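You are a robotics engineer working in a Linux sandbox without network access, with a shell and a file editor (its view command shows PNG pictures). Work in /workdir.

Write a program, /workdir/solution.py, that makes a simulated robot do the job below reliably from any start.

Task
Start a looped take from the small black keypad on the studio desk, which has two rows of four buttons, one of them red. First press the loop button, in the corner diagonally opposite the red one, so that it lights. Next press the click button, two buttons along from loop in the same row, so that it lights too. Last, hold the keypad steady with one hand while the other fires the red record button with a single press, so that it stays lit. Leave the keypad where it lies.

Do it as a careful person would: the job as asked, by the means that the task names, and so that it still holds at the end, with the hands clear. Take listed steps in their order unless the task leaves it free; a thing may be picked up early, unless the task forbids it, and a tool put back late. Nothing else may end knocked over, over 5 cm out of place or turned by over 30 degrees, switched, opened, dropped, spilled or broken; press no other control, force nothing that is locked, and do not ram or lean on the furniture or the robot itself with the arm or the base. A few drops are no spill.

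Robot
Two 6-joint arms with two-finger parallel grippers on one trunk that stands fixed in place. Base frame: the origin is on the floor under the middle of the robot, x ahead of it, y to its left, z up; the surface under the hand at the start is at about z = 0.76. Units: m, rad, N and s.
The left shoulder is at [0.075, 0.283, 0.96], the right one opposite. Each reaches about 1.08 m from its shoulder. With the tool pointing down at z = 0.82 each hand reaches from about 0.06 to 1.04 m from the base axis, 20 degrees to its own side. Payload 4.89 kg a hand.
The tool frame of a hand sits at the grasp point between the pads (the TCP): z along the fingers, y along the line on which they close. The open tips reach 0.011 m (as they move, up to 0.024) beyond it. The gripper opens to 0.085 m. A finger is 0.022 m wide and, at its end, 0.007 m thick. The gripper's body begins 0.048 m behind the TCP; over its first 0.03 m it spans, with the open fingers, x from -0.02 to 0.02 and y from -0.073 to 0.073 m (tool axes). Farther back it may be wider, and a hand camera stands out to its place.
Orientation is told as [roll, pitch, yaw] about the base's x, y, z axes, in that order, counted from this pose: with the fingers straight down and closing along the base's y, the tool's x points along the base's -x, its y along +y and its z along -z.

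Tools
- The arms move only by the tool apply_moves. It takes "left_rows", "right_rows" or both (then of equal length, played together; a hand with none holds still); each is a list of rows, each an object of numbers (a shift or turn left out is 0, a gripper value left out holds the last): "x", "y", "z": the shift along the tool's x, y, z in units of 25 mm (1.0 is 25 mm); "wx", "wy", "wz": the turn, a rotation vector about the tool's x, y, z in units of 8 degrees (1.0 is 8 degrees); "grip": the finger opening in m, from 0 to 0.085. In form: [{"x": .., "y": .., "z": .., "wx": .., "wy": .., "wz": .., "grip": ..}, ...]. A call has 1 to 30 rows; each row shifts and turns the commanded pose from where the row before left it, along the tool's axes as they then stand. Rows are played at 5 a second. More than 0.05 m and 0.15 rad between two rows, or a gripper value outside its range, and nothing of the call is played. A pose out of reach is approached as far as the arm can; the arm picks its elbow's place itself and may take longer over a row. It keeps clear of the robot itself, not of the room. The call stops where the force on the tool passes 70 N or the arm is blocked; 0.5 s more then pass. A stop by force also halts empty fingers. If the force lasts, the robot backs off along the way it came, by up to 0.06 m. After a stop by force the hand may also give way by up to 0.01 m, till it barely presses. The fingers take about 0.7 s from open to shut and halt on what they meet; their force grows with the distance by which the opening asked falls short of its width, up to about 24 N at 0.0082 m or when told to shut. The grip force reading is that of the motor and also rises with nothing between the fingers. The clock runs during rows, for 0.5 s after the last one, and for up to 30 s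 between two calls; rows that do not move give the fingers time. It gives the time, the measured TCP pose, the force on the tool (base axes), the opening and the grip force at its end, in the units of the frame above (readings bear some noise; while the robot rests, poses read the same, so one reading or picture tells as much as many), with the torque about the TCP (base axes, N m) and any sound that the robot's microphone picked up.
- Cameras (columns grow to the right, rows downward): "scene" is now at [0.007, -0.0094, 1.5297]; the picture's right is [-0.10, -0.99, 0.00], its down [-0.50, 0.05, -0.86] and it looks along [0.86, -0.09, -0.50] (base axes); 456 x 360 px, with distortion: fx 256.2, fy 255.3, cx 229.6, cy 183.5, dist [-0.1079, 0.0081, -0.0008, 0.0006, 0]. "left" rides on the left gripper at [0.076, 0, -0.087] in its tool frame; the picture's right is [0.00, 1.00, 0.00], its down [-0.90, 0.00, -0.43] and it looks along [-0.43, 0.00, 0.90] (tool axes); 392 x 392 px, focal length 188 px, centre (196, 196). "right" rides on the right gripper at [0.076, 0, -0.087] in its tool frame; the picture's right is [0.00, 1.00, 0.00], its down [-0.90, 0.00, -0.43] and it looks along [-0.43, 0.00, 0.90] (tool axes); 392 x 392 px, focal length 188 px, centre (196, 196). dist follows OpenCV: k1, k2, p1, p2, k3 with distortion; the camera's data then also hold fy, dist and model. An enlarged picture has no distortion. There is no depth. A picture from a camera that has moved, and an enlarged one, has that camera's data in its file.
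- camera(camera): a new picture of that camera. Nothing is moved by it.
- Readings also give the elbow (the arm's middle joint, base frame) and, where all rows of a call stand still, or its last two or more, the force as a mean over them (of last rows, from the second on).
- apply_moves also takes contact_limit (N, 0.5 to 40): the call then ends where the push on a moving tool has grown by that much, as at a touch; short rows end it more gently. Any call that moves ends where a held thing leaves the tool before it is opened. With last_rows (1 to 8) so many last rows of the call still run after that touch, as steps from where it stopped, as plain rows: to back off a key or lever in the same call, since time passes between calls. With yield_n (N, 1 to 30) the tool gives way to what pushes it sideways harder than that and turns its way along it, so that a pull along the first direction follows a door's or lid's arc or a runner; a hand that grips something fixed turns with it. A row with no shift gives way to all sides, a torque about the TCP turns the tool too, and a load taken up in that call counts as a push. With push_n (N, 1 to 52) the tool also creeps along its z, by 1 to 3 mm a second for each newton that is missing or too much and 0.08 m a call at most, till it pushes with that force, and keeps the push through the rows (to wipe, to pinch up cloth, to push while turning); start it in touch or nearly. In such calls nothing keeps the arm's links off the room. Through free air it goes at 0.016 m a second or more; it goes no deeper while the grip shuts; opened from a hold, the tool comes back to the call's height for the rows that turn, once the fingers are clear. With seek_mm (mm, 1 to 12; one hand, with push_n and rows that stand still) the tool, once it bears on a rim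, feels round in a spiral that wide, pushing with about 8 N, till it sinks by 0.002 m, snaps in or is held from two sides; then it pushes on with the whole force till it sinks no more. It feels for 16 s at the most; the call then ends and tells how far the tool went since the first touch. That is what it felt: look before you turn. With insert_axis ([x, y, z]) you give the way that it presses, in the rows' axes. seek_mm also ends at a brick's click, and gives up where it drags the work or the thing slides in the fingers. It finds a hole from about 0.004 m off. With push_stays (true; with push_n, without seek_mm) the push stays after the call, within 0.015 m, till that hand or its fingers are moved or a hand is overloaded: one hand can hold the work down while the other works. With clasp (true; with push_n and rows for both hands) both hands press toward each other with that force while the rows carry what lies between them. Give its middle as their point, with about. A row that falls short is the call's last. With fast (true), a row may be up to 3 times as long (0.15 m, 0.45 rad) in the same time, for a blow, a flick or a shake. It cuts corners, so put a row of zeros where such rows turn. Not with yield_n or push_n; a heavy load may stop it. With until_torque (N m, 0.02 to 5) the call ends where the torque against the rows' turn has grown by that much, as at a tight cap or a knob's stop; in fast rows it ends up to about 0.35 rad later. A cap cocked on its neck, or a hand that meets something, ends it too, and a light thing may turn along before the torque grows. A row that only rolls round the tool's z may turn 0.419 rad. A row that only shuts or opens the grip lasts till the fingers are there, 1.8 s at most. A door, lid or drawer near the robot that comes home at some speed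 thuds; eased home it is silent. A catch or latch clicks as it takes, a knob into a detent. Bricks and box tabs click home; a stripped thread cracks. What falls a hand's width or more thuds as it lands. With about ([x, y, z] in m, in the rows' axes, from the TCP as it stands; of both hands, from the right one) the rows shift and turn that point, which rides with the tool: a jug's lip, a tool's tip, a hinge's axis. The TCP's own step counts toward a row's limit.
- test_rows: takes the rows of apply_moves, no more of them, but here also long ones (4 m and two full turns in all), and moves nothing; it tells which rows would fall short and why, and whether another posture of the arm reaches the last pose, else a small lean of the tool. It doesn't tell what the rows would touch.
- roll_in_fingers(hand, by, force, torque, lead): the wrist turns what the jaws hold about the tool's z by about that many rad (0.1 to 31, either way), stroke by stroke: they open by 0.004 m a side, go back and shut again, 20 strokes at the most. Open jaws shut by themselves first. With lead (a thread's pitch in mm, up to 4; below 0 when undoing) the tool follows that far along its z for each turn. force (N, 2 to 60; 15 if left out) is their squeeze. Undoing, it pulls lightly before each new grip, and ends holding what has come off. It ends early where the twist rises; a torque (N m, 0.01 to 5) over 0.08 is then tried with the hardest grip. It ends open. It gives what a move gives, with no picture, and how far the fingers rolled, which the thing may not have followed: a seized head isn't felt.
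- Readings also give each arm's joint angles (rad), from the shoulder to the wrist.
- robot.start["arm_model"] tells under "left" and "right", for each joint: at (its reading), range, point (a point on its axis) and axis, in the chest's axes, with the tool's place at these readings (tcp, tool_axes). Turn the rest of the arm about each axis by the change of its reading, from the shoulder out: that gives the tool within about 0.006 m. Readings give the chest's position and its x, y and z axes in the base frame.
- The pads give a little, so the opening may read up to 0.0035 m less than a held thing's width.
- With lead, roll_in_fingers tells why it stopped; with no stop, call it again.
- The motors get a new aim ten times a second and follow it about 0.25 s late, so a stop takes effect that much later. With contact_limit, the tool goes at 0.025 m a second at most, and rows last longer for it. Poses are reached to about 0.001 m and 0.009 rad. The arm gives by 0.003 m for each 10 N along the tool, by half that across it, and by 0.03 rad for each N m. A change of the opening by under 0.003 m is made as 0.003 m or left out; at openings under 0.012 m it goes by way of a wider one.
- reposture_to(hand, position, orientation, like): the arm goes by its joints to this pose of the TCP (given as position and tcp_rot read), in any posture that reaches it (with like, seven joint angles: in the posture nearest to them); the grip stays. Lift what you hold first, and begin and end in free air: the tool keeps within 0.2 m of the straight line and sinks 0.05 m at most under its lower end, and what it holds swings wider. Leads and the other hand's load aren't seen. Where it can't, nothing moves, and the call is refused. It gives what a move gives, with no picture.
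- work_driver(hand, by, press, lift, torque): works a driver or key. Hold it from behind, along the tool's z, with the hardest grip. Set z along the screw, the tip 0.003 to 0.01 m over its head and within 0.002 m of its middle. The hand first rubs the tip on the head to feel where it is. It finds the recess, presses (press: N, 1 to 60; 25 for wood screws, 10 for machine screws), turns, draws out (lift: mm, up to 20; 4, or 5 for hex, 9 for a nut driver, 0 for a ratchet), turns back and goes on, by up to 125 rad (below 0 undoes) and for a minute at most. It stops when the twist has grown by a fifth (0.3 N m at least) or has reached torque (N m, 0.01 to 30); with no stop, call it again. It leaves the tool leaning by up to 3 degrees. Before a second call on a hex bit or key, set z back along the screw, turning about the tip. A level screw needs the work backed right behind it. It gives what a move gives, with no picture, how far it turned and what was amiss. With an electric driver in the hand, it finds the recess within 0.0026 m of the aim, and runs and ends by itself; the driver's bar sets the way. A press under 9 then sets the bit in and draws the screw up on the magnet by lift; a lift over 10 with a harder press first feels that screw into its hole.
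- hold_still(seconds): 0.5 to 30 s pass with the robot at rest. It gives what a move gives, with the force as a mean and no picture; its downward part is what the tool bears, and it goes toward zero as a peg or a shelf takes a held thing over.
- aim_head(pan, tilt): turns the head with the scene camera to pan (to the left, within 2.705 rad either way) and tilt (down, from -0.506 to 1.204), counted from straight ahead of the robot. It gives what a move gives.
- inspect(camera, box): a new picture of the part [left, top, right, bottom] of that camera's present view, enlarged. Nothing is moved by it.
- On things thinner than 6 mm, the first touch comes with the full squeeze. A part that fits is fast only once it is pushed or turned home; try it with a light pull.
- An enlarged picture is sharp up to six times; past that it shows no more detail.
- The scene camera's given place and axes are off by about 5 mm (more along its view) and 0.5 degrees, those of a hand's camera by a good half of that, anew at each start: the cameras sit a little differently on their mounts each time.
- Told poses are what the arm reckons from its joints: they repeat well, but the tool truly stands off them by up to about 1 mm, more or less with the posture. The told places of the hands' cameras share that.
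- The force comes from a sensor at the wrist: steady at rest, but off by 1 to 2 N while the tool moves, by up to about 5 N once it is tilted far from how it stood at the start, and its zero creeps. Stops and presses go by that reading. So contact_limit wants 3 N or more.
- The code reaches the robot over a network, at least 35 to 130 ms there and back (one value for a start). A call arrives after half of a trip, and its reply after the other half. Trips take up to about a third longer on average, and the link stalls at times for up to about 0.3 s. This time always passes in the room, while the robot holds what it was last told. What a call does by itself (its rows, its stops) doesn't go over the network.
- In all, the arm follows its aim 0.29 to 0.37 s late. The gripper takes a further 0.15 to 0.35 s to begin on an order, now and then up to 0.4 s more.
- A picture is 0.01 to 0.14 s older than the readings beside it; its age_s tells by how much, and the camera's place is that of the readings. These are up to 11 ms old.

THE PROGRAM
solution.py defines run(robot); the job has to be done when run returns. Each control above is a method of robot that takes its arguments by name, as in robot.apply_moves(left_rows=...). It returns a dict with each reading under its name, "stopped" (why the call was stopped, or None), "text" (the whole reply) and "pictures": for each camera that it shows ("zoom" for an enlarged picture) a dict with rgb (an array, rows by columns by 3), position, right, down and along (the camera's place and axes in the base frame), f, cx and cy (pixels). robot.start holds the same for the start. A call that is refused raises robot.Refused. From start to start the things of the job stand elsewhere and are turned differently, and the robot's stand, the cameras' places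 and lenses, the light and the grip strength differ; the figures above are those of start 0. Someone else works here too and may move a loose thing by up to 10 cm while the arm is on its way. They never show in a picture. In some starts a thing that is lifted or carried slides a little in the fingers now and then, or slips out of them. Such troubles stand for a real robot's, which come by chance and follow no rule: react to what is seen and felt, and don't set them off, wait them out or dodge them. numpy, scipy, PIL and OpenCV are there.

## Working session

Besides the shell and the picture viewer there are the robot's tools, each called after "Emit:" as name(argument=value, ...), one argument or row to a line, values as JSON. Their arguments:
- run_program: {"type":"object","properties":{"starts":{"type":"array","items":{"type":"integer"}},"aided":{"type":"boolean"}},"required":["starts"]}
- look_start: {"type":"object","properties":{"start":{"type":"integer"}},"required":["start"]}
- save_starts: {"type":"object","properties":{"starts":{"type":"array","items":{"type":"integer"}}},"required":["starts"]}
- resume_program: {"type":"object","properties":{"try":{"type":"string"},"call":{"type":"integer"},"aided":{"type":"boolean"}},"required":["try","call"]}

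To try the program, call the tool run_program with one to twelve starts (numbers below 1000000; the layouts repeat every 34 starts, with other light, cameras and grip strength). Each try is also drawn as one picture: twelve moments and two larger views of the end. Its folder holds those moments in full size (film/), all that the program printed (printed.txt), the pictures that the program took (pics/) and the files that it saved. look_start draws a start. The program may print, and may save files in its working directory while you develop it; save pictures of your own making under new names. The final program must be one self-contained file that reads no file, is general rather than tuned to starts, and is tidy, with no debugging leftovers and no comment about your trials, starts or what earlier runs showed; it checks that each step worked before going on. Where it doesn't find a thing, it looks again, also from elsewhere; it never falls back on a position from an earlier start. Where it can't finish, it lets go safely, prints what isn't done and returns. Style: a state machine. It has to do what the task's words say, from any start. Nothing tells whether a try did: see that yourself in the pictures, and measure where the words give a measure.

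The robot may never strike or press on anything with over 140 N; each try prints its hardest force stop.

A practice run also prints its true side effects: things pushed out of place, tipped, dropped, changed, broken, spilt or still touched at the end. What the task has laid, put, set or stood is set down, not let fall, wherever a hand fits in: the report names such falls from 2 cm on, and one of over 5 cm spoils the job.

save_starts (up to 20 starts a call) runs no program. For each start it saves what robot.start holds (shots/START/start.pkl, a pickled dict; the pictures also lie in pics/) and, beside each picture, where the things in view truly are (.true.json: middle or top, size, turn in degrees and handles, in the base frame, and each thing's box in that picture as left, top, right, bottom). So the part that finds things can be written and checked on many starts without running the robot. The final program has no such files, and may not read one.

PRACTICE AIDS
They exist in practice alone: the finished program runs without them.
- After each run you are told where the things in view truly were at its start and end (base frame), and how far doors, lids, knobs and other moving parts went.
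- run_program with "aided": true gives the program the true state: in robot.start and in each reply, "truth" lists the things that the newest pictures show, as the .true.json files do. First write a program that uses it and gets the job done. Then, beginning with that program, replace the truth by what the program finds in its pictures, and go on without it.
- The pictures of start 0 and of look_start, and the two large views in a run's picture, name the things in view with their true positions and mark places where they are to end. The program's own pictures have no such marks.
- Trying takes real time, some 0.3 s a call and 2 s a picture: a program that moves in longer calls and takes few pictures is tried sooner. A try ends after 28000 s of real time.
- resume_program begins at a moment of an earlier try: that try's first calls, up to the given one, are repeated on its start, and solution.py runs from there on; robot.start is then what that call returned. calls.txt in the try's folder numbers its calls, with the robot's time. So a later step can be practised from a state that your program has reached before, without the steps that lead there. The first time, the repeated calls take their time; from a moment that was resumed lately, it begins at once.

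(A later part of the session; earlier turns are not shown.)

```bash
cd /workdir; ls; cat build.sh; wc -l src/*; ls runs
```

```text
bars.py
build.sh
geo.py
layouts.py
pics
runs
shots
show.py
sol.py
solution.py
src
start0
t_bar.py
t_bar0.py
t_cmd.py
t_dbg.py
t_face.py
t_face2.py
t_plan.py
t_vis.py
tab.py
tools_list.py
weak.py
xlib.py
cd /workdir
cat src/a_head.py src/b_vision.py src/c_plan.py src/d_job.py > sol.py
if [ "$1" = dev ]; then cat sol.py src/z_dev.py > solution.py; fi
if [ "$1" = final ]; then cp sol.py solution.py; fi
  115 src/a_head.py
  325 src/b_vision.py
  277 src/c_plan.py
  297 src/d_job.py
   65 src/z_dev.py
 1079 total
003_start0
004_start0
005_start0
006_start0
007_start0
008_start0
009_start0
010_start13
010_start16
010_start2
010_start25
010_start30
010_start7
011_start103
011_start105
011_start106
011_start108
011_start111
011_start112
011_start127
011_start138
```

```bash
cd /workdir; cat src/a_head.py src/b_vision.py
```

```text
"""Start a looped take from the transport keypad.

The head camera finds the keypad, the monitor and the rack console. The hand cameras then
measure the keypad from several sides. Shut fingers press loop and click; last, one hand
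bears down on the bare case while the other presses record once. Every press is checked by
its click and by the status bar on the monitor.
"""
from collections import namedtuple

import cv2
import numpy as np
from scipy.spatial.transform import Rotation

HANDS = ("left", "right")
CAMERAS = ("scene",) + HANDS
UP = np.array([0.0, 0.0, 1.0])
FINGERS_DOWN = np.diag([-1.0, 1.0, -1.0])
DESK_Z = 0.76

# The keypad, in the plane of its key tops: x along the rows, y up the slope.
KEYS = np.array([[x, y, 0.0] for y in (-0.018, 0.018) for x in (-0.039, -0.013, 0.013, 0.039)])
KEY_INDEX = {"loop": 0, "click": 2, "record": 7}
RED = KEY_INDEX["record"]
KEY_HALF = np.array([0.00875, 0.0075])
LABEL_OFFSET = np.array([0.0, -0.0115])
LABEL_HALF = np.array([0.012, 0.0025])
KEY_RISE = 0.005
KEY_TRAVEL = 0.003
CASE_HALF = np.array([0.058, 0.045])
KEYS_HEIGHT = 0.026
KEYS_SLOPE = np.radians(10)

# The shut hand in tool axes: corners of the pads' end, points on the fingers, and balls
# (x, y, z, radius) round the whole of it, the two round the pads first.
PAD_END = np.array([[x, y, 0.024] for x in (-0.011, 0.011) for y in (-0.007, 0.007)])
FINGER_POINTS = np.array(
    [[x, y, z] for x in (-0.011, 0, 0.011) for y in (-0.007, 0, 0.007) if x or y
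     for z in (0.024, 0.018, 0.011, 0.003)]
    + [[x, y, z] for x in (-0.007, 0.007) for y in (-0.0125, 0.0125) for z in (0.016, 0.008, 0)])
HAND_BALLS = np.array(
    [[0, 0, 0.012, 0.014], [0, 0, -0.007, 0.015], [0, 0, -0.06, 0.023],
     [-0.041, 0, -0.095, 0.018], [-0.041, 0, -0.113, 0.018],
     [0.081, 0, -0.1, 0.021], [0.052, 0, -0.118, 0.012]]
    + [[0, side * y, z, r] for side in (-1, 1) for y, z, r in (
        (0.016, -0.03, 0.016), (0.035, -0.047, 0.018), (0.049, -0.063, 0.018), (0.023, -0.085, 0.025))]
    + [[0, 0, z, 0.041] for z in (-0.128, -0.165, -0.2, -0.235, -0.265)])
RADII = np.r_[HAND_BALLS[:, 3], np.full(9, 0.046)]

RANDOM = np.random.default_rng(0)
TOO_TIGHT = 20.0
BLOCKED = 100.0
HOVER_HEIGHT = 0.055
POISED_HEIGHT = 0.014
DESCENT = np.r_[0.01, 0.0075, np.linspace(0.005, -0.01, 16)]
PRESS_FORCE = 6.0
HOLD_FORCE = 8.0
SURE_WITHIN = 0.0015
MOST_SETBACKS = 8
HEAD_POSES = ((0.15, 0.6), (0.35, 0.5), (-0.05, 0.7))


class Lost(Exception):
    """The keypad is not where it was last seen."""


class Stuck(Exception):
    """A move could not be planned or did not arrive."""


def unit(vectors):
    return vectors / np.linalg.norm(vectors, axis=-1, keepdims=True)


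def dot(first, second):
    return np.sum(first * second, axis=-1)


def wrap(angle):
    return (angle + np.pi) % (2 * np.pi) - np.pi


def level_direction(angle):
    return np.stack([np.cos(angle), np.sin(angle), np.zeros_like(angle)], axis=-1)


def box_distance(points, half):
    """Signed distance of points from a box about the origin."""
    beyond = np.abs(points) - half
    return np.linalg.norm(np.maximum(beyond, 0), axis=-1) + np.minimum(beyond.max(axis=-1), 0)


def scatter(low, high, count):
    return RANDOM.uniform(low, high, (count, len(low)))


def shortlist(cost, low, high, count, kept=300):
    """The cheapest of many random choices between bounds, and their costs."""
    choices = scatter(low, high, count)
    costs = cost(choices)
    best = np.argsort(costs)[:kept]
    return choices[best], costs[best]


def search(cost, low, high, rounds=14, parents=70, spreads=(0.15, 0.01), pool=None):
    """Evolutionary search for the least cost between bounds; gives that cost and its argument."""
    pool = scatter(low, high, 40 * parents) if pool is None else pool
    for spread in np.geomspace(*spreads, rounds):
        best = pool[np.argsort(cost(pool))[:parents]]
        children = np.repeat(best, 8, axis=0)
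        children += RANDOM.normal(size=children.shape) * spread * np.subtract(high, low)
        pool = np.concatenate([best, np.clip(children, low, high)])
    costs = cost(pool)
    return costs.min(), pool[costs.argmin()]


# ---------------------------------------------------------------- pictures

class View:
    """A picture with its camera's geometry."""

    def __init__(self, picture):
        self.rgb = np.asarray(picture["rgb"], np.float32)
        self.position = np.array(picture["position"], float)
        self.axes = np.array([picture["right"], picture["down"], picture["along"]], float)
        self.focal = np.array([picture["f"], picture.get("fy", picture["f"])], float)
        self.centre = np.array([picture["cx"], picture["cy"]], float) - 0.5
        self.radial = np.array(picture.get("dist", (0, 0)), float)[:2]

    def project(self, points):
        local = (points - self.position) @ self.axes.T
        flat = local[..., :2] / np.maximum(local[..., 2:], 1e-3)
        square = dot(flat, flat)[..., None]
        return flat * (1 + self.radial[0] * square + self.radial[1] * square ** 2) * self.focal + self.centre

    def on_plane(self, pixel, origin, normal=UP):
        """Where the ray of a pixel of an enlarged picture meets a plane."""
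        ray = np.r_[(pixel - self.centre) / self.focal, 1] @ self.axes
        return self.position + ray * ((origin - self.position) @ normal) / (ray @ normal)

    def rectify(self, origin, across, down, half, cell):
        """The picture as painted on a plane, with origin at the middle of the result."""
        columns, rows = (np.arange(-round(h / cell), round(h / cell) + 1) * cell for h in half)
        pixels = self.project(origin + columns[None, :, None] * across + rows[:, None, None] * down)
        step = np.linalg.norm(self.project(origin + cell * across) - self.project(origin))
        smooth = cv2.GaussianBlur(self.rgb, (0, 0), np.clip(0.4 * step, 0.3, 4))
        return cv2.remap(smooth, np.clip(pixels, -9, 9999).astype(np.float32), None, cv2.INTER_LINEAR)


class Keypad:
    """The keypad lying at (x, y), turned by yaw, on a desk of the given height."""

    def __init__(self, x, y, yaw, desk=DESK_Z):
        self.place = np.array([x, y, yaw, desk])
        self.origin = np.array([x, y, desk + KEYS_HEIGHT])
        self.axes = Rotation.from_euler("ZX", [yaw, KEYS_SLOPE]).as_matrix()
        self.normal = self.axes[:, 2]
        self.keys = self.point(KEYS)

    def point(self, local):
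        return self.origin + local @ self.axes.T

    def distance(self, other):
        return np.linalg.norm(self.keys - other.keys, axis=1).max()


def guess_keypads(view, centre, half, count=5, cell=0.002):
    """The likeliest places for two rows of four light spots, a corner one being red."""
    origin = np.r_[centre[:2], DESK_Z + KEYS_HEIGHT]
    flat = view.rectify(origin, np.eye(3)[0], np.eye(3)[1], (half, half), cell)
    radius = np.hypot(*np.mgrid[-8:9, -8:9]) * cell
    disc, ring = (radius < 0.0055).astype(np.float32), (abs(radius - 0.0135) < 0.002).astype(np.float32)
    inner, outer = (cv2.filter2D(flat, -1, kernel / kernel.sum()) for kernel in (disc, ring))
    spots = np.clip((inner - outer) / (inner + outer + 6), -0.1, 0.3)
    redness = np.clip((inner[..., 0] - inner[..., 1]) / (inner[..., 0] + inner[..., 1] + 6), 0, 0.4)
    pad, size = 32, len(flat)
    grey = np.pad(spots[..., 1], pad)
    red = np.pad(spots[..., 0] + redness * (spots[..., 0] > 0.1), pad)
    sight = origin - view.position
    yaws = np.radians(np.arange(0, 360, 5))
    scores = np.zeros((len(yaws), size, size), np.float32)
    for score, yaw in zip(scores, yaws):
        offsets = Keypad(*origin[:2], yaw).keys - origin
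        shifts = pad + np.round((offsets - offsets[:, 2:] * sight / sight[2]) / cell).astype(int)
        for index, (column, row, _) in enumerate(shifts):
            score += (red if index == RED else grey)[row:row + size, column:column + size]
    guesses = []
    for _ in range(count):
        turn, row, column = np.unravel_index(scores.argmax(), scores.shape)
        guesses.append(Keypad(*(origin[:2] + (np.array([column, row]) - size // 2) * cell), yaws[turn]))
        scores[abs(wrap(yaws - yaws[turn])) < 0.4, max(row - 5, 0):row + 6, max(column - 5, 0):column + 6] = 0
    return guesses


def match_keys(view, keypad, slack, cell=0.0005):
    """Outlines of key tops near where this keypad has them, as {key: place on its plane}."""
    steps = np.arange(-24, 25) * cell
    grid = np.stack(np.meshgrid(steps, steps), axis=-1)
    outline = box_distance(grid, KEY_HALF - 0.0015) - 0.0015
    top = np.clip(0.5 - outline / (2 * cell), 0, 1).astype(np.float32)
    found, redness = {}, {}
    for index, key in enumerate(keypad.keys):
        eye = (view.position - key) @ keypad.axes
        flank = np.min([box_distance(grid - depth * eye[:2] / eye[2], KEY_HALF)
                        for depth in np.linspace(0.001, KEY_RISE, 4)], axis=0)
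        label = box_distance(grid - KEY_RISE * eye[:2] / eye[2] - LABEL_OFFSET, LABEL_HALF)
        telling = (outline < 0.003) & ((flank > 0) & (label > 0) | (outline < -cell))
        patch = view.rectify(key, keypad.axes[:, 0], keypad.axes[:, 1], [steps[-1] + slack] * 2, cell)
        plain = patch[..., 0] if index == RED else patch[..., 0] + 2 * patch[..., 1]
        fit = cv2.matchTemplate(plain, top, cv2.TM_CCOEFF_NORMED, mask=telling.astype(np.float32))
        fit = np.nan_to_num(fit, nan=0, posinf=0, neginf=0)
        row, column = np.unravel_index(fit.argmax(), fit.shape)
        if fit[row, column] < 0.72 or min(row, column) == 0 or max(row, column) == len(fit) - 1:
            continue
        peak = [at + (line[0] - line[2]) / min(2 * (line[0] - 2 * line[1] + line[2]), -1e-9)
                for at, line in ((column, fit[row, column - 1:column + 2]), (row, fit[row - 1:row + 2, column]))]
        colour = patch[row:row + len(top), column:column + len(top)][outline < -0.002].mean(axis=0) + 2
        found[index] = KEYS[index, :2] + (np.array(peak) - len(fit) // 2) * cell
        redness[index] = np.log(colour[0] / colour[1])
    greys = [value for index, value in redness.items() if index != RED]
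    neutral = np.median(greys) if len(greys) > 2 else 0.0
    return {index: place for index, place in found.items()
            if (redness[index] > neutral + 0.55) == (index == RED)}


def settle_keypad(view, keypad):
    """Shift and turn a guess onto the keys that the picture shows; gives it and those keys."""
    seen = {}
    for slack in (0.007, 0.004):
        found = match_keys(view, keypad, slack)
        while len(found) >= 2:
            model = KEYS[list(found), :2] @ [1, 1j]
            places = np.array(list(found.values())) @ [1, 1j]
            turn = np.angle(np.vdot(model - model.mean(), places - places.mean()))
            shift = places.mean() - model.mean() * np.exp(1j * turn)
            misses = abs(model * np.exp(1j * turn) + shift - places)
            if misses.max() < 0.0025:
                break
            del found[list(found)[misses.argmax()]]
        if len(found) < 2:
            return keypad, {}
        seen = {index: keypad.point(np.r_[place, 0]) for index, place in found.items()}
        x, y, _ = keypad.point(np.array([shift.real, shift.imag, 0]))
        keypad = Keypad(x, y, keypad.place[2] + turn)
    return keypad, seen


def find_keypad(view, centre, half, expected=None):
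    """The keypad and its seen keys, or None. Where it is expected, a part of it will do."""
    best, most = None, 6
    if expected is not None:
        keypad, seen = settle_keypad(view, expected)
        if len(seen) == len(KEYS):
            return keypad, seen
        if seen:
            best, most = (keypad, seen), max(len(seen), 5)
    for guess in guess_keypads(view, centre, half):
        keypad, seen = settle_keypad(view, guess)
        if len(seen) > most and RED in seen:
            best, most = (keypad, seen), len(seen)
    return best


class Tracker:
    """Kalman filter over the keypad's place and the mounting errors of the three cameras."""

    LOOSE = np.array([0.2, 0.2, 2.0])

    def __init__(self):
        mounts = np.repeat([0.006, 0.009, 0.0025, 0.005, 0.0025, 0.005], 3)
        self.state = np.r_[0, 0, 0, DESK_Z, np.zeros(len(mounts))]
        self.covariance = np.diag(np.r_[self.LOOSE, 0.002, mounts] ** 2)

    @property
    def keypad(self):
        return Keypad(*self.state[:4])

    @property
    def doubt(self):
        """The standard deviation of the keypad's place in its worst direction."""
        return np.sqrt(np.linalg.eigvalsh(self.covariance[:2, :2])[-1])

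    def view(self, camera, picture):
        """A picture with what is known of its camera's mounting error taken out."""
        view = View(picture)
        view.told = view.position, view.axes
        view.position, view.axes = self._camera(self.state, camera, view)
        return view

    def update(self, camera, view, keypad, seen):
        """Take in a sighting; one that the old place can't explain starts a new place."""
        local = (np.array(list(seen.values())) - view.position) @ view.axes.T
        sighting = camera, view, list(seen), local
        state, covariance = self.state.copy(), self.covariance.copy()
        state[:3] = keypad.place[:3]
        covariance[:3], covariance[:, :3] = 0, 0
        covariance[:3, :3] = np.diag(self.LOOSE ** 2)
        moved = self._fuse(state, covariance, *sighting)
        stayed = self._fuse(self.state, self.covariance, *sighting)
        near = keypad.distance(self.keypad) < 0.04
        self.state, self.covariance, _ = stayed if near and stayed[2] < moved[2] + 16 else moved

    @staticmethod
    def _mount(camera):
        first = 4 + 6 * CAMERAS.index(camera)
        return slice(first, first + 6)

    def _camera(self, state, camera, view):
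        error = state[self._mount(camera)]
        position, axes = view.told
        return position + error[:3] @ axes, Rotation.from_rotvec(error[3:]).as_matrix() @ axes

    def _fuse(self, prior, covariance, camera, view, keys, local):
        def predict(state):
            position, axes = self._camera(state, camera, view)
            points = (Keypad(*state[:4]).keys[keys] - position) @ axes.T
            return (points[:, :2] / points[:, 2:]).ravel()

        measured = (local[:, :2] / local[:, 2:]).ravel()
        per_key, per_picture = (0.0006, 0.0015) if camera == "scene" else (0.0004, 0.0007)
        state = prior
        for _ in range(3):
            predicted = predict(state)
            slope = np.array([predict(state + step) - predicted for step in 1e-6 * np.eye(len(state))]).T / 1e-6
            wobble = per_picture * slope[:, self._mount(camera)][:, :3]
            spread = (slope @ covariance @ slope.T + wobble @ wobble.T
                      + np.eye(len(measured)) * (per_key / local[:, 2].mean()) ** 2)
            surprise = measured - predicted + slope @ (state - prior)
            gain = np.linalg.solve(spread, slope @ covariance).T
            state = prior + gain @ surprise
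        after = covariance - gain @ spread @ gain.T
        return state, (after + after.T) / 2, surprise @ np.linalg.solve(spread, surprise)


class Face:
    """A rectangle of known size that leans back from a level lower edge.

    Its axes run from the lower left corner to the right, up the face and out of it.
    """

    def __init__(self, x, y, yaw):
        self.corner = np.array([x, y, DESK_Z + self.FOOT])
        self.axes = self.turned(np.array(yaw))

    @classmethod
    def turned(cls, yaws):
        angles = np.stack([yaws - np.pi / 2, np.full_like(yaws, cls.SLOPE)], axis=-1)
        return Rotation.from_euler("ZX", angles).as_matrix()

    @classmethod
    def find(cls, view):
        """The face where its colour stands out most across its edges, or None."""
        colour = cls.colour(*cv2.split(cv2.GaussianBlur(view.rgb, (0, 0), 0.8)))
        sides = np.concatenate([np.linspace(first, last, 16, endpoint=False) for first, last in zip(
            ([0, 0], [1, 0], [1, 1], [0, 1]), ([1, 0], [1, 1], [0, 1], [0, 0]))])
        insets = np.array([0.004, 0.01, 0.025, 0.06, -0.004, -0.01, -0.025, -0.05])[:, None, None]
        samples = (insets + sides * (cls.SIZE - 2 * insets)).reshape(-1, 2)

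        def cost(places):
            corners = np.c_[places[:, :2], np.full(len(places), DESK_Z + cls.FOOT)]
            pixels = view.project(corners[:, None] + samples @ cls.turned(places[:, 2]).transpose(0, 2, 1)[:, :2])
            values = cv2.remap(colour, np.clip(pixels, -9, 9999).astype(np.float32), None, cv2.INTER_LINEAR)
            inside, outside = np.split(values, 2, axis=1)
            return (outside - inside).mean(axis=1)

        least, place = search(cost, [0.5, -0.6, -0.8], [1.4, 1.3, 0.8], spreads=(0.15, 0.001))
        return cls(*place) if -least > cls.CONTRAST else None


class Monitor(Face):
    """The monitor, by its lit screen."""

    SIZE = np.array([0.725, 0.408])
    FOOT = 0.058
    SLOPE = np.radians(71)
    CONTRAST = 0.35
    BAR = np.array([0.405, 0.383, 0.0])

    @staticmethod
    def colour(red, green, blue):
        return np.clip(green / np.percentile(green, 99), 0, 1)

    def distance(self, points):
        middle = np.r_[self.SIZE / 2 - [0, 0.012], -0.02]
        return box_distance((points - self.corner) @ self.axes - middle, np.r_[self.SIZE / 2 + [0.012, 0.024], 0.023])

    @property
    def bar(self):
        return self.corner + self.axes @ self.BAR

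    def read_bar(self, view):
        """Which of loop, click and record the status bar shows, or None if it isn't legible.

        Lengths are in mm from the middle of the dark readout, which has a pale strip above it,
        a green one below, round icons to its left, and the blue and yellow badges to its right.
        """
        strip = view.rectify(self.bar, self.axes[:, 0], -self.axes[:, 1], (0.17, 0.05), 0.001)
        down, across = np.mgrid[-28:25, -110:61]
        icons = np.hypot((across + 87) % 23 - 11.5, down) < 8
        pattern = np.select(
            [down < -23, down < -14, down > 15, (abs(down) < 7) & (abs(across) < 53),
             (abs(down) < 9) & (across > -65), icons], [0, 1, 0.6, 0.45, 0, 0.8], 0.22)
        fit = cv2.matchTemplate(strip[:, :-110, 1], pattern.astype(np.float32), cv2.TM_CCOEFF_NORMED)
        if fit.max() < 0.6:
            return None
        row, column = np.array(np.unravel_index(fit.argmax(), fit.shape)) + [28, 110]
        strip = strip / np.median(strip[row - 21:row - 16, column - 50:column + 50] + 1, axis=(0, 1))

        def blueness(middle):
            badge = strip[row - 9:row + 1, column + middle - 18:column + middle + 18].reshape(-1, 3)
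            red, _, blue = badge[badge[:, 1] >= np.median(badge[:, 1])].mean(axis=0)
            return (blue - red) / (blue + red)

        ink = strip[row - 5:row + 6, column - 59:column + 59, 1].max(axis=0)
        lettering = np.ptp(np.flatnonzero(ink >= 0.6 * ink.max()))
        shown = {"loop": blueness(85) > 0.09, "click": blueness(140) < -0.25, "record": lettering < 105}
        return {name for name in shown if shown[name]}


class Console(Face):
    """The sloping rack console, by its blue panel."""

    SIZE = np.array([0.483, 0.178])
    FOOT = 0.046
    SLOPE = np.radians(28)
    CONTRAST = 0.2

    @staticmethod
    def colour(red, green, blue):
        return np.clip(2 * (green - red) / (green + red + 4) + 0.2, 0, 1) * (blue > 1.4 * green)

    def distance(self, points):
        """Distance from the console's body, and from the layer of its knobs and switches."""
        right, up, out = np.moveaxis((points - self.corner) @ self.axes, -1, 0)
        back = up * np.cos(self.SLOPE) - out * np.sin(self.SLOPE)
        out = out + np.maximum(back - self.SIZE[1] * np.cos(self.SLOPE), 0) * np.sin(self.SLOPE)
        body = np.stack([out - 0.01, -0.018 - right, -0.07 - back], axis=-1)
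        knobs = np.stack([out - 0.025, 0.045 - right, 0.015 - back], axis=-1)
        return np.minimum(*(box_distance(np.maximum(beyond + 1, 0), 1) for beyond in (body, knobs)))
```

```bash
cd /workdir; cat src/c_plan.py
```

```text
# ---------------------------------------------------------------- planning
# A pose is (x, y, z, heading, tilt, roll): the tool leans by tilt from straight down toward
# heading, then rolls about its own axis. Roll is not wrapped, as the wrist can't turn through.

def tool_axes(poses):
    return Rotation.from_euler("ZYZ", poses[..., -3:] * [1, -1, -1]).as_matrix() @ FINGERS_DOWN


def nearest_posture(axes, posture):
    """The heading, tilt and roll that give these tool axes and lie nearest to a posture."""
    along = axes[:, 2]
    options = []
    for sign in (1, -1):
        heading = posture[0] + wrap(np.arctan2(sign * along[1], sign * along[0]) - posture[0])
        tilt = sign * np.arctan2(np.hypot(*along[:2]), -along[2])
        x, y, _ = axes[:, 0] @ tool_axes(np.array([heading, tilt, 0]))
        options.append(np.array([heading, tilt, posture[2] + wrap(np.arctan2(y, x) - posture[2])]))
    return min(options, key=lambda option: np.abs(option - posture).sum())


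def carried(poses, points):
    """Points given in tool axes, for each of the poses, in the base frame."""
    return poses[:, None, :3] + points @ tool_axes(poses).transpose(0, 2, 1)


def fingertip(axes, normal):
    """From the TCP to the spot where the shut fingers first meet a plane with this normal."""
    corners = PAD_END @ np.swapaxes(axes, -1, -2)
    heights = corners @ normal
    lowest = heights.min(axis=-1, keepdims=True)
    weights = np.exp((lowest - heights) / 0.003)
    spot = (corners * weights[..., None]).sum(axis=-2) / weights.sum(axis=-1, keepdims=True)
    return spot + (lowest - (spot @ normal)[..., None]) * normal


def touching(spots, postures, normal):
    return np.concatenate([spots - fingertip(tool_axes(postures), normal), postures], axis=-1)


def hovering(poses):
    """Above poses that touch the keypad, and so far aside that the hand's camera sees the spot."""
    axes = tool_axes(poses)
    hover = poses.copy()
    hover[..., :2] -= 0.035 * unit(axes[..., :2, 0])
    hover[..., 2] = DESK_Z + HOVER_HEIGHT - fingertip(axes, UP)[..., 2]
    return hover


def shifted(poses, shift):
    return poses + np.r_[shift, 0, 0, 0]


def sweep(poses):
    """Poses one row apart along straight legs through the given ones."""
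    path = [poses[0][None]]
    for first, last in zip(poses, poses[1:]):
        change = last - first
        rows = max(np.linalg.norm(change[:3]) / 0.025, np.abs(change[3:]).sum() / 0.13, 1)
        path.append(np.linspace(first, last, int(np.ceil(rows)) + 1)[1:])
    return np.concatenate(path)


def shortfall(value, least, wanted):
    """A cost that is 0 from wanted up, 1 at least, and rises steeply below that."""
    lack = np.maximum((wanted - value) / (wanted - least), 0)
    return lack ** 2 + 400 * np.maximum(lack - 1, 0)


def crowding(first, second):
    """The cost of the least distance between two arms, each given as balls."""
    squares = dot(first, first)[:, :, None] + dot(second, second)[:, None] - 2 * first @ second.transpose(0, 2, 1)
    gap = (np.sqrt(np.abs(squares)) - np.add.outer(RADII, RADII)).min(axis=(1, 2))
    return shortfall(gap, 0.012, 0.035)


class Arm:
    """The build of one arm, taken from the robot's own model of it, and its present pose."""

    def __init__(self, start, name):
        model = start["arm_model"][name]
        points, axes = np.array(model["point"]), np.array(model["axis"])
        self.name = name
        self.side = np.sign(points[0, 1])
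        self.base = points[0] + start["chest position"]
        self.forearm_offset, self.wrist_offset = (points[[4, 5]] - points[0]) @ axes[1]
        self.upper_arm, self.forearm = (
            np.linalg.norm(np.cross(points[last] - points[first], axes[1])) for first, last in ((0, 3), (3, 4)))
        self.wrist_link = abs((points[6] - points[5]) @ axes[5])
        self.hand_length = abs((model["tcp"] - points[5]) @ axes[6])
        self.twist_limit = model["range"][6][1]
        self.parked = np.array([0.58, 0.38 * self.side, DESK_Z + 0.19, 0, 0.45, 0])
        self.pose = np.r_[start[name + "_position"], 0, 0, -start[name + "_tcp_rot"][2]]

    @property
    def is_parked(self):
        return np.all(abs(self.pose - self.parked) < np.repeat([0.015, 0.1], 3))

    def shape(self, poses):
        """Balls round the hand, wrist and forearm at each pose, and the cost of straining joints."""
        axes = tool_axes(poses)
        centre = poses[:, :3] - self.hand_length * axes[..., 2]
        x, y, _ = (centre - self.base).T
        heading = np.arctan2(y, x) - np.arcsin(self.wrist_offset / np.hypot(x, y))
        ahead, aside = level_direction(heading), level_direction(heading + np.pi / 2)
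        link = np.cross(axes[..., 2], aside)
        squareness = np.linalg.norm(link, axis=1)
        link = unit(link)
        bend = centre - self.wrist_link * link
        wrist = bend + (self.forearm_offset - self.wrist_offset) * aside
        out, up = dot(wrist - self.base, ahead), wrist[:, 2] - self.base[2]
        reach = np.hypot(out, up)
        cosine = (reach ** 2 + self.forearm ** 2 - self.upper_arm ** 2) / (2 * reach * self.forearm)
        rise = np.arccos(np.clip(cosine, -1, 1)) - np.arctan2(up, out)
        to_elbow = np.sin(rise)[:, None] * UP - np.cos(rise)[:, None] * ahead
        links = ([centre - length * link for length in (0.045, 0.085, 0.12)]
                 + [bend + share * (wrist - bend) for share in (0.35, 0.7, 1.1)]
                 + [wrist + length * to_elbow for length in (0.05, 0.11, 0.18)])
        twist = poses[:, 5] + wrap(np.arctan2(dot(link, axes[..., 1]), -dot(link, axes[..., 0])) - poses[:, 5])
        strain = (shortfall(self.upper_arm + self.forearm - reach, 0.004, 0.025)
                  + shortfall(self.twist_limit - abs(twist), 0.04, 0.15) + shortfall(squareness, 0.35, 0.6))
        return np.concatenate([carried(poses, HAND_BALLS[:, :3]), np.stack(links, axis=1)], axis=1), strain


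Hold = namedtuple("Hold", "holder spot posture press_posture")


class Planner:
    """Chooses poses that are in reach and clear of the furniture, other keys and the other arm."""

    def __init__(self, start):
        self.arms = {name: Arm(start, name) for name in HANDS}
        self.furniture = []
        mount = View(start["pictures"]["left"])
        axes = Rotation.from_euler("xyz", start["left_tcp_rot"]).as_matrix() @ FINGERS_DOWN
        self.lens = (mount.position - start["left_position"]) @ axes
        self.clear_sight = unit(mount.axes[2] - 0.3 * mount.axes[1]) @ axes

    def other(self, arm):
        return self.arms[HANDS[arm.name == "left"]]

    def cost(self, arm, poses, other_balls=None):
        balls, cost = arm.shape(poses)
        over_desk = (balls[:, 2:, 2] - RADII[2:]).min(axis=1) - DESK_Z
        cost += shortfall(over_desk, 0.033, 0.05)
        for thing in self.furniture:
            cost += shortfall((thing.distance(balls) - RADII).min(axis=1), 0.008, 0.035)
        return cost if other_balls is None else cost + crowding(balls, other_balls)

    def keys_in_sight(self, keypad, poses):
        """How many keys the hand's camera sees past the shut fingers."""
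        rays = (keypad.keys - poses[:, None, :3]) @ tool_axes(poses) - self.lens
        reach = (self.lens[0] - PAD_END[:, 0].max()) / np.maximum(-rays[..., :1], 1e-3)
        _, y, z = np.moveaxis(self.lens + reach * rays, -1, 0)
        return np.clip(np.maximum(z - 0.03, np.minimum(abs(y) - 0.018, z + 0.005)) / 0.008, 0, 1).sum(axis=1)

    def contact_cost(self, arm, keypad, poses, key=None, other_balls=None):
        """The cost of hovering and then touching the keypad, on the given key or on the case."""
        fingers = (carried(poses, FINGER_POINTS) - keypad.origin) @ keypad.axes + KEY_RISE * UP
        spare = np.min([box_distance(fingers - place, np.r_[KEY_HALF, KEY_RISE]).min(axis=1)
                        for index, place in enumerate(KEYS) if index != key], axis=0)
        steepness = unit(tool_axes(poses) @ self.lens) @ keypad.normal
        hidden = np.maximum(4 - self.keys_in_sight(keypad, shifted(poses, POISED_HEIGHT * keypad.normal)), 0)
        return (self.cost(arm, poses, other_balls) + 0.5 * self.cost(arm, hovering(poses), other_balls)
                + shortfall(spare, 0.003, 0.008) + shortfall(steepness, 0.2, 0.75)
                + 0.3 * poses[:, 4] ** 2 + 0.1 * hidden)

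    @staticmethod
    def bounds(arm, keypad):
        """The range of postures (heading, tilt, roll) to choose from."""
        x, y, _ = keypad.origin - arm.base
        heading = np.arctan2(y, x)
        return np.array([[heading - 1.0, 0.25, -3.8], [heading + 1.0, 1.1, 3.8]])

    @staticmethod
    def pressing(keypad, key, postures):
        return touching(keypad.keys[key] - KEY_TRAVEL * keypad.normal, postures, keypad.normal)

    @staticmethod
    def holding(keypad, spots, postures):
        local = np.concatenate([spots, np.full_like(spots[..., :1], -KEY_RISE)], axis=-1)
        return touching(keypad.point(local), postures, keypad.normal)

    def plan_look(self, arm, keypad, roll, nearest=0.18):
        """A pose with about this roll from which the hand's camera sees the keypad, or None."""
        def looking(choices):
            sight = self.lens + choices[:, :1] * self.clear_sight
            return np.c_[keypad.origin - (tool_axes(choices) @ sight[..., None])[..., 0], choices[:, 1:]]

        def cost(choices):
            poses = looking(choices)
            tips = poses[:, 2] + fingertip(tool_axes(poses), UP)[:, 2] - DESK_Z
            steepness = -(tool_axes(poses) @ self.clear_sight) @ keypad.normal
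            return (self.cost(arm, poses) + self.cost(arm, shifted(poses, [0.02, 0, -0.01]))
                    + shortfall(tips, HOVER_HEIGHT, 0.075) + shortfall(steepness, 0.4, 0.9)
                    + 4 * choices[:, 0] + 0.3 * (poses[:, 5] - roll) ** 2)

        low, high = self.bounds(arm, keypad)
        least, best = search(cost, [nearest, *low[:2], roll - 0.5], [0.4, *high[:2], roll + 0.5], 8, 25)
        return looking(best[None])[0] if least < TOO_TIGHT else None

    def plan_press(self, keypad, key):
        """The arm and posture that press this key best while the other arm is parked."""
        options = []
        for arm in self.arms.values():
            def cost(postures):
                return (self.contact_cost(arm, keypad, self.pressing(keypad, key, postures), key)
                        + 0.05 * abs(postures[:, 2] - arm.pose[5]))

            least, posture = search(cost, *self.bounds(arm, keypad), 10, 40)
            options.append((least + 0.3 * arm.is_parked, arm, posture))
        least, arm, posture = min(options, key=lambda option: option[0])
        if least >= TOO_TIGHT:
            raise Stuck("no hand can reach the key with room to spare")
        return arm, posture

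    def plan_hold(self, keypad):
        """Where one hand holds the case and how the other presses record, on both fingers if it can."""
        for both_fingers in (True, False):
            options = [self._hold_with(holder, keypad, both_fingers) for holder in self.arms.values()]
            least, hold = min(options, key=lambda option: option[0])
            if least < TOO_TIGHT:
                return hold
        raise Stuck("there is no room for both hands at the keypad")

    def _hold_with(self, holder, keypad, both_fingers):
        presser = self.other(holder)

        def holding(choices):
            postures = choices[:, 2:5].copy()
            if both_fingers:
                x, y, _ = (keypad.normal @ tool_axes(postures)).T
                postures[:, 2] += wrap(2 * np.arctan2(y, x)) / 2
            return self.holding(keypad, choices[:, :2], postures)

        def pressing(choices):
            return self.pressing(keypad, RED, choices[:, -3:])

        def hold_cost(choices):
            inset = -box_distance(choices[:, :2], CASE_HALF)
            return self.contact_cost(holder, keypad, holding(choices)) + shortfall(inset, 0.005, 0.01)

        def press_cost(choices, other_balls=None):
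            return self.contact_cost(presser, keypad, pressing(choices), RED, other_balls)

        def cost(choices):
            return hold_cost(choices) + press_cost(choices, holder.shape(holding(choices))[0])

        bounds = np.c_[[-CASE_HALF, CASE_HALF], self.bounds(holder, keypad), self.bounds(presser, keypad)]
        holds, hold_costs = shortlist(hold_cost, *bounds[:, :5], 12000)
        presses, press_costs = shortlist(press_cost, *bounds[:, 5:], 3000)
        press_balls = presser.shape(pressing(presses))[0]
        pairs = np.array([crowding(press_balls, balls[None]) for balls in holder.shape(holding(holds))[0]])
        pairs += np.add.outer(hold_costs, press_costs)
        pool = np.c_[holds, presses[pairs.argmin(axis=1)]]
        least, best = search(cost, *bounds, 16, 90, (0.06, 0.004), pool)
        return least, Hold(holder, best[:2], holding(best[None])[0, 3:], best[5:])

    def plan_path(self, arm, goal):
        """Poses one row apart to a goal, by a detour where that is safer, and if they are clear."""
        other = self.other(arm)
        other_balls = other.shape(other.pose[None])[0]
        middle, shares = (arm.pose + goal) / 2, np.linspace(0, 1, 14)[:, None, None] ** 1.5

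        def cost(detours):
            poses = np.concatenate([end + shares * (middle + detours - end) for end in (arm.pose, goal)])
            costs = self.cost(arm, poses.reshape(-1, 6), other_balls).reshape(len(poses), -1)
            return costs.max(axis=0) + costs.mean(axis=0) + np.linalg.norm(detours * np.repeat([3, 0.3], 3), axis=1)

        path = sweep([arm.pose, goal])
        costs = self.cost(arm, path, other_balls)
        if costs.max() > max(costs[0], costs[-1]) + 0.3:
            _, detour = search(cost, [-0.25, -0.2, 0, -0.8, -0.4, -1.5], [0.05, 0.2, 0.15, 0.8, 0.4, 1.5], 7, 12)
            path = sweep([arm.pose, middle + detour, goal])
            costs = self.cost(arm, path, other_balls)
        return path[1:], costs.max() < max(BLOCKED, costs[0] + 1)
```

```bash
cd /workdir; cat src/d_job.py src/z_dev.py
```

```text
# ---------------------------------------------------------------- the robot

class Rig:
    """Moves the arms through poses, takes pictures and keeps track of hands and keypad."""

    def __init__(self, robot):
        self.robot = robot
        self.reading = robot.start
        self.scene = robot.start["pictures"]["scene"]
        self.planner = Planner(robot.start)
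        self.tracker = Tracker()

    def measured(self, arm):
        turn = Rotation.from_euler("xyz", self.reading[arm.name + "_tcp_rot"])
        return np.array(self.reading[arm.name + "_position"]), turn.as_matrix() @ FINGERS_DOWN

    def support(self, arm):
        """The upward force on a hand, with the sensor's offset in it."""
        return self.reading[arm.name + "_force"][2]

    def rows(self, arm, poses):
        position, axes = self.measured(arm)
        rows = []
        for pose, next_axes in zip(poses, tool_axes(poses)):
            shift = (pose[:3] - position) @ axes / 0.025
            turn = Rotation.from_matrix(axes.T @ next_axes).as_rotvec() / np.radians(8)
            rows.append(dict(zip(("x", "y", "z", "wx", "wy", "wz"), np.r_[shift, turn].tolist()), grip=0.0))
            position, axes = pose[:3], next_axes
        return rows

    def play(self, arm, poses, **options):
        """One call that takes a shut hand through these poses, or as far as it gets."""
        self.reading = self.robot.apply_moves(**{arm.name + "_rows": self.rows(arm, poses)}, **options)
        position, axes = self.measured(arm)
        passed = np.vstack([arm.pose, poses])
        misses = (np.linalg.norm(passed[:, :3] - position, axis=1)
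                  + 0.1 * np.linalg.norm(tool_axes(passed) - axes, axis=(1, 2)))
        arm.pose = np.r_[position, nearest_posture(axes, passed[misses.argmin(), 3:])]
        return self.reading

    def follow(self, arm, path, **options):
        """Go along a path and check that the hand arrives."""
        for part in np.array_split(path, -(-len(path) // 30)):
            stopped = self.play(arm, part, **options)["stopped"]
            position, axes = self.measured(arm)
            askew = Rotation.from_matrix(axes.T @ tool_axes(part[-1])).magnitude()
            if stopped or np.linalg.norm(position - part[-1, :3]) > 0.01 or askew > 0.07:
                raise Stuck(f"the {arm.name} hand did not arrive: {stopped or 'it fell short'}")

    def travel(self, arm, goal):
        path, clear = self.planner.plan_path(arm, goal)
        if not clear:
            raise Stuck(f"there is no clear way for the {arm.name} hand")
        self.follow(arm, path)

    def back_off(self, arm):
        """Take fingers that are down among the keys up to where they hover."""
        hover = hovering(arm.pose)
        rise = hover[2] - arm.pose[2]
        if rise > 0.008:
            self.follow(arm, sweep([arm.pose, shifted(arm.pose, max(rise - 0.012, 0) * UP), hover])[1:])

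    def park(self, arm):
        """Withdraw a hand, feeling its way where no way is clear."""
        if not arm.is_parked:
            self.back_off(arm)
            path, clear = self.planner.plan_path(arm, arm.parked)
            self.follow(arm, path, **({} if clear else {"contact_limit": 8}))

    def bear_down(self, arm, force):
        """Push straight down on what the hand touches, and keep it up till the hand is moved."""
        down = -UP @ self.measured(arm)[1]
        self.reading = self.robot.apply_moves(**{arm.name + "_rows": [{}] * 7}, push_n=max(force, 1),
                                              push_stays=True, insert_axis=down.tolist())
        arm.pose[:3] = self.measured(arm)[0]

    def aim_head(self, pan, tilt):
        self.robot.aim_head(pan=pan, tilt=tilt)
        self.scene = self.picture("scene")

    def picture(self, camera):
        return self.robot.camera(camera=camera)["pictures"][camera]

    def close_up(self, camera, point, radius):
        """An enlarged view of what lies within radius of a point."""
        whole = self.tracker.view(camera, self.scene if camera == "scene" else self.picture(camera))
        size = np.array(whole.rgb.shape[1::-1])
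        pixels = whole.focal[0] * radius / max((point - whole.position) @ whole.axes[2], 0.05)
        half = size / 2 * np.clip(2 * pixels / size[1], 1 / 6, 1)
        middle = np.clip(whole.project(point), half, size - half)
        box = np.round(np.r_[middle - half, middle + half]).astype(int).tolist()
        return self.tracker.view(camera, self.robot.inspect(camera=camera, box=box)["pictures"]["zoom"])

    def sight(self, camera, point, radius, expected=None):
        """Look for the keypad round a point; tells whether it was seen."""
        view = self.close_up(camera, point, radius)
        found = find_keypad(view, point, radius + 0.08, expected)
        if found:
            self.tracker.update(camera, view, *found)
        return bool(found)

    def confirm(self, arm, planned, allowed, held=False):
        """The keypad as it is seen now, which has to be about where it was planned for."""
        cameras = [arm.name] if held else [arm.name, "scene", self.planner.other(arm).name]
        seen = any(self.sight(camera, planned.origin, 0.09, self.tracker.keypad) for camera in cameras)
        if not (seen or held):
            raise Lost("the keypad is out of sight")
        if self.tracker.keypad.distance(planned) > allowed:
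            raise Lost("the keypad has moved")
        return self.tracker.keypad


# ---------------------------------------------------------------- the job

class Job:
    """A state machine. Each state does one step, checks it and gives the next state.

    clear_view -> survey -> take_stock -> find -> measure -> take_stock -> switch_on (loop)
    -> take_stock -> switch_on (click) -> take_stock -> steady -> record -> clear_view
    -> take_stock -> finish. After any trouble the machine goes on from clear_view.
    """

    def __init__(self, robot):
        self.rig = Rig(robot)
        self.planner = self.rig.planner
        self.tracker = self.rig.tracker
        self.troubles = (Lost, Stuck, robot.Refused)
        self.monitor = None
        self.located = False
        self.hold = None
        self.unloaded = 0.0
        self.lit = set()
        self.fired = False

    def run(self):
        state, setbacks = self.clear_view, 0
        while state is not None:
            try:
                state = state()
            except self.troubles as trouble:
                setbacks += 1
                self.located = False
                state = self.clear_view if setbacks < MOST_SETBACKS else self.give_up(trouble)

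    @property
    def todo(self):
        return [name for name in KEY_INDEX if name not in self.lit]

    # States

    def clear_view(self):
        self.withdraw()
        return self.take_stock if self.monitor else self.survey

    def survey(self):
        for pan, tilt in HEAD_POSES:
            self.rig.aim_head(pan, tilt)
            if self.place_furniture():
                return self.take_stock
        raise Lost("the monitor or the console was not found")

    def take_stock(self):
        """Choose the next step by the status bar, or by the clicks heard if it can't be read."""
        shown = self.monitor.read_bar(self.rig.close_up("scene", self.monitor.bar, 0.13))
        missing = set()
        if shown is not None:
            missing, self.lit = self.lit - shown, shown
        if self.fired or not self.todo:
            return self.finish
        if missing:
            raise Stuck(f"{' and '.join(missing)} did not stay lit")
        if not self.located:
            return self.find
        return self.steady if self.todo[0] == "record" else self.switch_on

    def find(self):
        """Search the desk part by part with the head camera, then with the hand cameras."""
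        rig = self.rig
        spots = [np.array([x, y, DESK_Z + KEYS_HEIGHT]) for x in (0.92, 0.7) for y in (0.05, 0.35, -0.25)]
        for spot in spots:
            if rig.sight("scene", spot, 0.22):
                rig.sight("scene", self.tracker.keypad.origin, 0.09, self.tracker.keypad)
                return self.measure
        for spot in spots:
            for arm in self.planner.arms.values():
                pose = self.planner.plan_look(arm, Keypad(*spot[:2], 0), 2.6, nearest=0.3)
                if pose is not None:
                    rig.travel(arm, pose)
                    seen = rig.sight(arm.name, spot, 0.22)
                    rig.park(arm)
                    if seen:
                        return self.measure
        raise Lost("the keypad was not found")

    def measure(self):
        """Look with a hand camera from opposite sides, which cancels its mounting error."""
        keypad = self.tracker.keypad
        arm, posture = self.planner.plan_press(keypad, KEY_INDEX[self.todo[0]])
        side = np.copysign(1, posture[2])
        opposite = sorted((0, 2.8 * side), key=lambda roll: -abs(roll - posture[2]))
        for roll in (*opposite, 1.4 * side, -1.4 * side):
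            if self.tracker.doubt < SURE_WITHIN:
                break
            pose = self.planner.plan_look(arm, keypad, roll)
            if pose is not None:
                self.rig.travel(arm, pose)
                keypad = self.rig.confirm(arm, keypad, 0.04)
        if self.tracker.doubt > 2 * SURE_WITHIN:
            raise Lost("the keypad could not be measured closely enough")
        self.place_furniture()
        self.located = True
        return self.take_stock

    def switch_on(self):
        name, keypad = self.todo[0], self.tracker.keypad
        arm, posture = self.planner.plan_press(keypad, KEY_INDEX[name])
        self.rig.park(self.planner.other(arm))
        keypad = self.reach(arm, keypad, lambda seen: self.planner.pressing(seen, KEY_INDEX[name], posture))
        self.press(arm, keypad, name, posture)
        return self.take_stock

    def steady(self):
        rig, keypad = self.rig, self.tracker.keypad
        self.withdraw()
        hold = self.hold = self.planner.plan_hold(keypad)
        arm = hold.holder
        keypad = self.reach(arm, keypad, lambda seen: self.planner.holding(seen, hold.spot, hold.posture))
        contact = self.planner.holding(keypad, hold.spot, hold.posture)
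        self.unloaded = rig.support(arm)
        descent = np.array([shifted(contact, height * UP) for height in DESCENT])
        if not rig.play(arm, descent, contact_limit=4)["stopped"] or abs(arm.pose[2] - contact[2]) > 0.004:
            raise Lost("the holding hand did not come down on the case")
        rig.bear_down(arm, HOLD_FORCE + self.unloaded)
        self.check_hold()
        return self.record

    def record(self):
        arm, posture = self.planner.other(self.hold.holder), self.hold.press_posture
        keypad = self.reach(arm, self.tracker.keypad, lambda seen: self.planner.pressing(seen, RED, posture), held=True)
        self.check_hold()
        self.press(arm, keypad, "record", posture)
        return self.clear_view

    def finish(self):
        print(f"Not lit: {', '.join(self.todo)}" if self.todo else "The looped take is running.")

    def give_up(self, reason):
        try:
            self.withdraw()
        except self.troubles as trouble:
            print(f"The hands are not parked: {trouble}")
        print(f"Not done: {', '.join(self.todo) or 'the last check'} ({reason})")

    # Steps that the states share

    def withdraw(self):
        """Park both hands, one that holds the keypad last."""
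        holder = self.hold and self.hold.holder
        for arm in sorted(self.planner.arms.values(), key=lambda arm: arm is holder):
            self.rig.park(arm)
        self.hold = None

    def place_furniture(self):
        view = self.tracker.view("scene", self.rig.scene)
        monitor, console = Monitor.find(view), Console.find(view)
        if monitor and console:
            self.monitor, self.planner.furniture = monitor, [monitor, console]
        return bool(monitor and console)

    def reach(self, arm, keypad, contact, held=False):
        """Poise the fingers just over the pose that contact gives for the keypad, as last seen."""
        self.rig.travel(arm, hovering(contact(keypad)))
        keypad = self.rig.confirm(arm, keypad, 0.006, held)
        poised = shifted(contact(keypad), POISED_HEIGHT * keypad.normal)
        self.rig.follow(arm, sweep([arm.pose, poised])[1:], contact_limit=5)
        return self.rig.confirm(arm, keypad, 0.003, held)

    def press(self, arm, keypad, name, posture):
        """Push a key down till it bottoms, and come off it in the same call."""
        bottom = self.planner.pressing(keypad, KEY_INDEX[name], posture)
        heights = np.r_[DESCENT, DESCENT[-1] + [0.006, 0.016]]
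        stroke = np.array([shifted(bottom, height * keypad.normal) for height in heights])
        clicked = "click" in str(self.rig.play(arm, stroke, contact_limit=PRESS_FORCE, last_rows=2).get("heard"))
        if clicked:
            self.lit.add(name)
            self.fired = name == "record"
        self.rig.back_off(arm)
        if not clicked:
            raise Stuck(f"the {name} button did not click")

    def check_hold(self):
        if self.rig.support(self.hold.holder) - self.unloaded < HOLD_FORCE / 2:
            raise Lost("the holding hand does not bear on the keypad")


def run(robot):
    Job(robot).run()


# ================= DEV WRAPPER =================
import pickle, time as _time
np.set_printoptions(precision=4, suppress=True, linewidth=220)
_LOG = []
_OUT = open('dev.txt', 'w')
import builtins as _b
def print(*a):
    _b.print(*a, file=_OUT, flush=True)
    if not str(a[0]).startswith(('  ', 'STATE')) or '!!' in str(a[0]): _b.print(*a)
class _Spy:
    def __init__(s, robot):
        s._r = robot; s.start = robot.start; s.Refused = robot.Refused; s.n = 0; s.truth = None; s.t = 0
        s._truth(robot.start)
    def _truth(s, r):
        for th in r.get('truth') or []:
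            if th['name'] == 'transport keypad': s.truth = (th['centre'], th['yaw'])
    def __getattr__(s, name):
        f = getattr(s._r, name)
        def g(**k):
            r = f(**k); s.n += 1; s._truth(r); s.t = r.get('time', s.t)
            _LOG.append((s.n, name, k, {a: b for a, b in r.items() if a not in ('pictures', 'truth')}, s.truth))
            if name in ('apply_moves', 'hold_still'):
                h = 'left' if 'left_rows' in k else 'right' if 'right_rows' in k else None
                extra = [l for l in r['text'].split('\n') if 'touch' in l or 'short' in l or 'push' in l]
                if h: print('  %d t%.1f %s %drows'%(s.n, r['time'], h, len(k[h+'_rows'])), r[h+'_position'], 'F', r['left_force'], r['right_force'], (r['stopped'] or '')[:90], r.get('heard',''), extra or '')
                else: print('  %d t%.1f still'%(s.n, r['time']), r['left_force'], r['right_force'], [a for a in r if 'mean' in a])
            return r
        return g
def _wrap(cls, name, after=None):
    f = getattr(cls, name)
    def g(self, *a, **k):
        if after is None: print('STATE', name, 't%.1f' % _SPY.t)
        t0 = _time.process_time()
        try: out = f(self, *a, **k)
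        except Exception as e:
            print('  !!', name, type(e).__name__, e); raise
        if after: after(self, a, out, _time.process_time() - t0)
        return out
    g.__name__ = name
    setattr(cls, name, g)
for _n in ('clear_view','survey','find','measure','switch_on','steady','record','take_stock','finish'):
    if hasattr(Job, _n): _wrap(Job, _n)
_find = find_keypad
def find_keypad(*a, **k):
    global _SEEN
    r = _find(*a, **k); _SEEN = r; return r
def _sight(self, a, out, dt):
    k = self.tracker.keypad.place
    e = _SPY.truth and np.array([1000*(k[0]-_SPY.truth[0][0]), 1000*(k[1]-_SPY.truth[0][1]), np.degrees(wrap(k[2]-np.radians(_SPY.truth[1])))]).round(1)
    print('  %d sight'%_SPY.n, a[0], out and ''.join(map(str, sorted(_SEEN[1]))), k, 'doubt %.4f' % self.tracker.doubt, 'ERR', e)
_wrap(Rig, 'sight', _sight)
_wrap(Rig, 'play', lambda s, a, o, dt: _LOG.append(('play', a[0].name, a[1][-1], a[0].pose, s.tracker.state)))
_wrap(Planner, 'plan_press', lambda s, a, o, dt: print('  plan_press', o[0].name, o[1], '%.1fs' % dt))
_wrap(Planner, 'plan_look', lambda s, a, o, dt: print('  plan_look', o, '%.1fs' % dt))
_wrap(Planner, 'plan_hold', lambda s, a, o, dt: print('  plan_hold', o[0].name, *o[1:], '%.1fs' % dt))
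_wrap(Monitor, 'read_bar', lambda s, a, o, dt: print('  bar', o))
_wrap(Job, 'place_furniture', lambda s, a, o, dt: print('  furniture', [(type(f).__name__, f.corner, f.axes[:, 0]) for f in s.planner.furniture]))
_run = run
def run(robot):
    global _SPY
    _SPY = _Spy(robot)
    try: _run(_SPY)
    finally: pickle.dump(_LOG, open('log.pkl', 'wb'))
```

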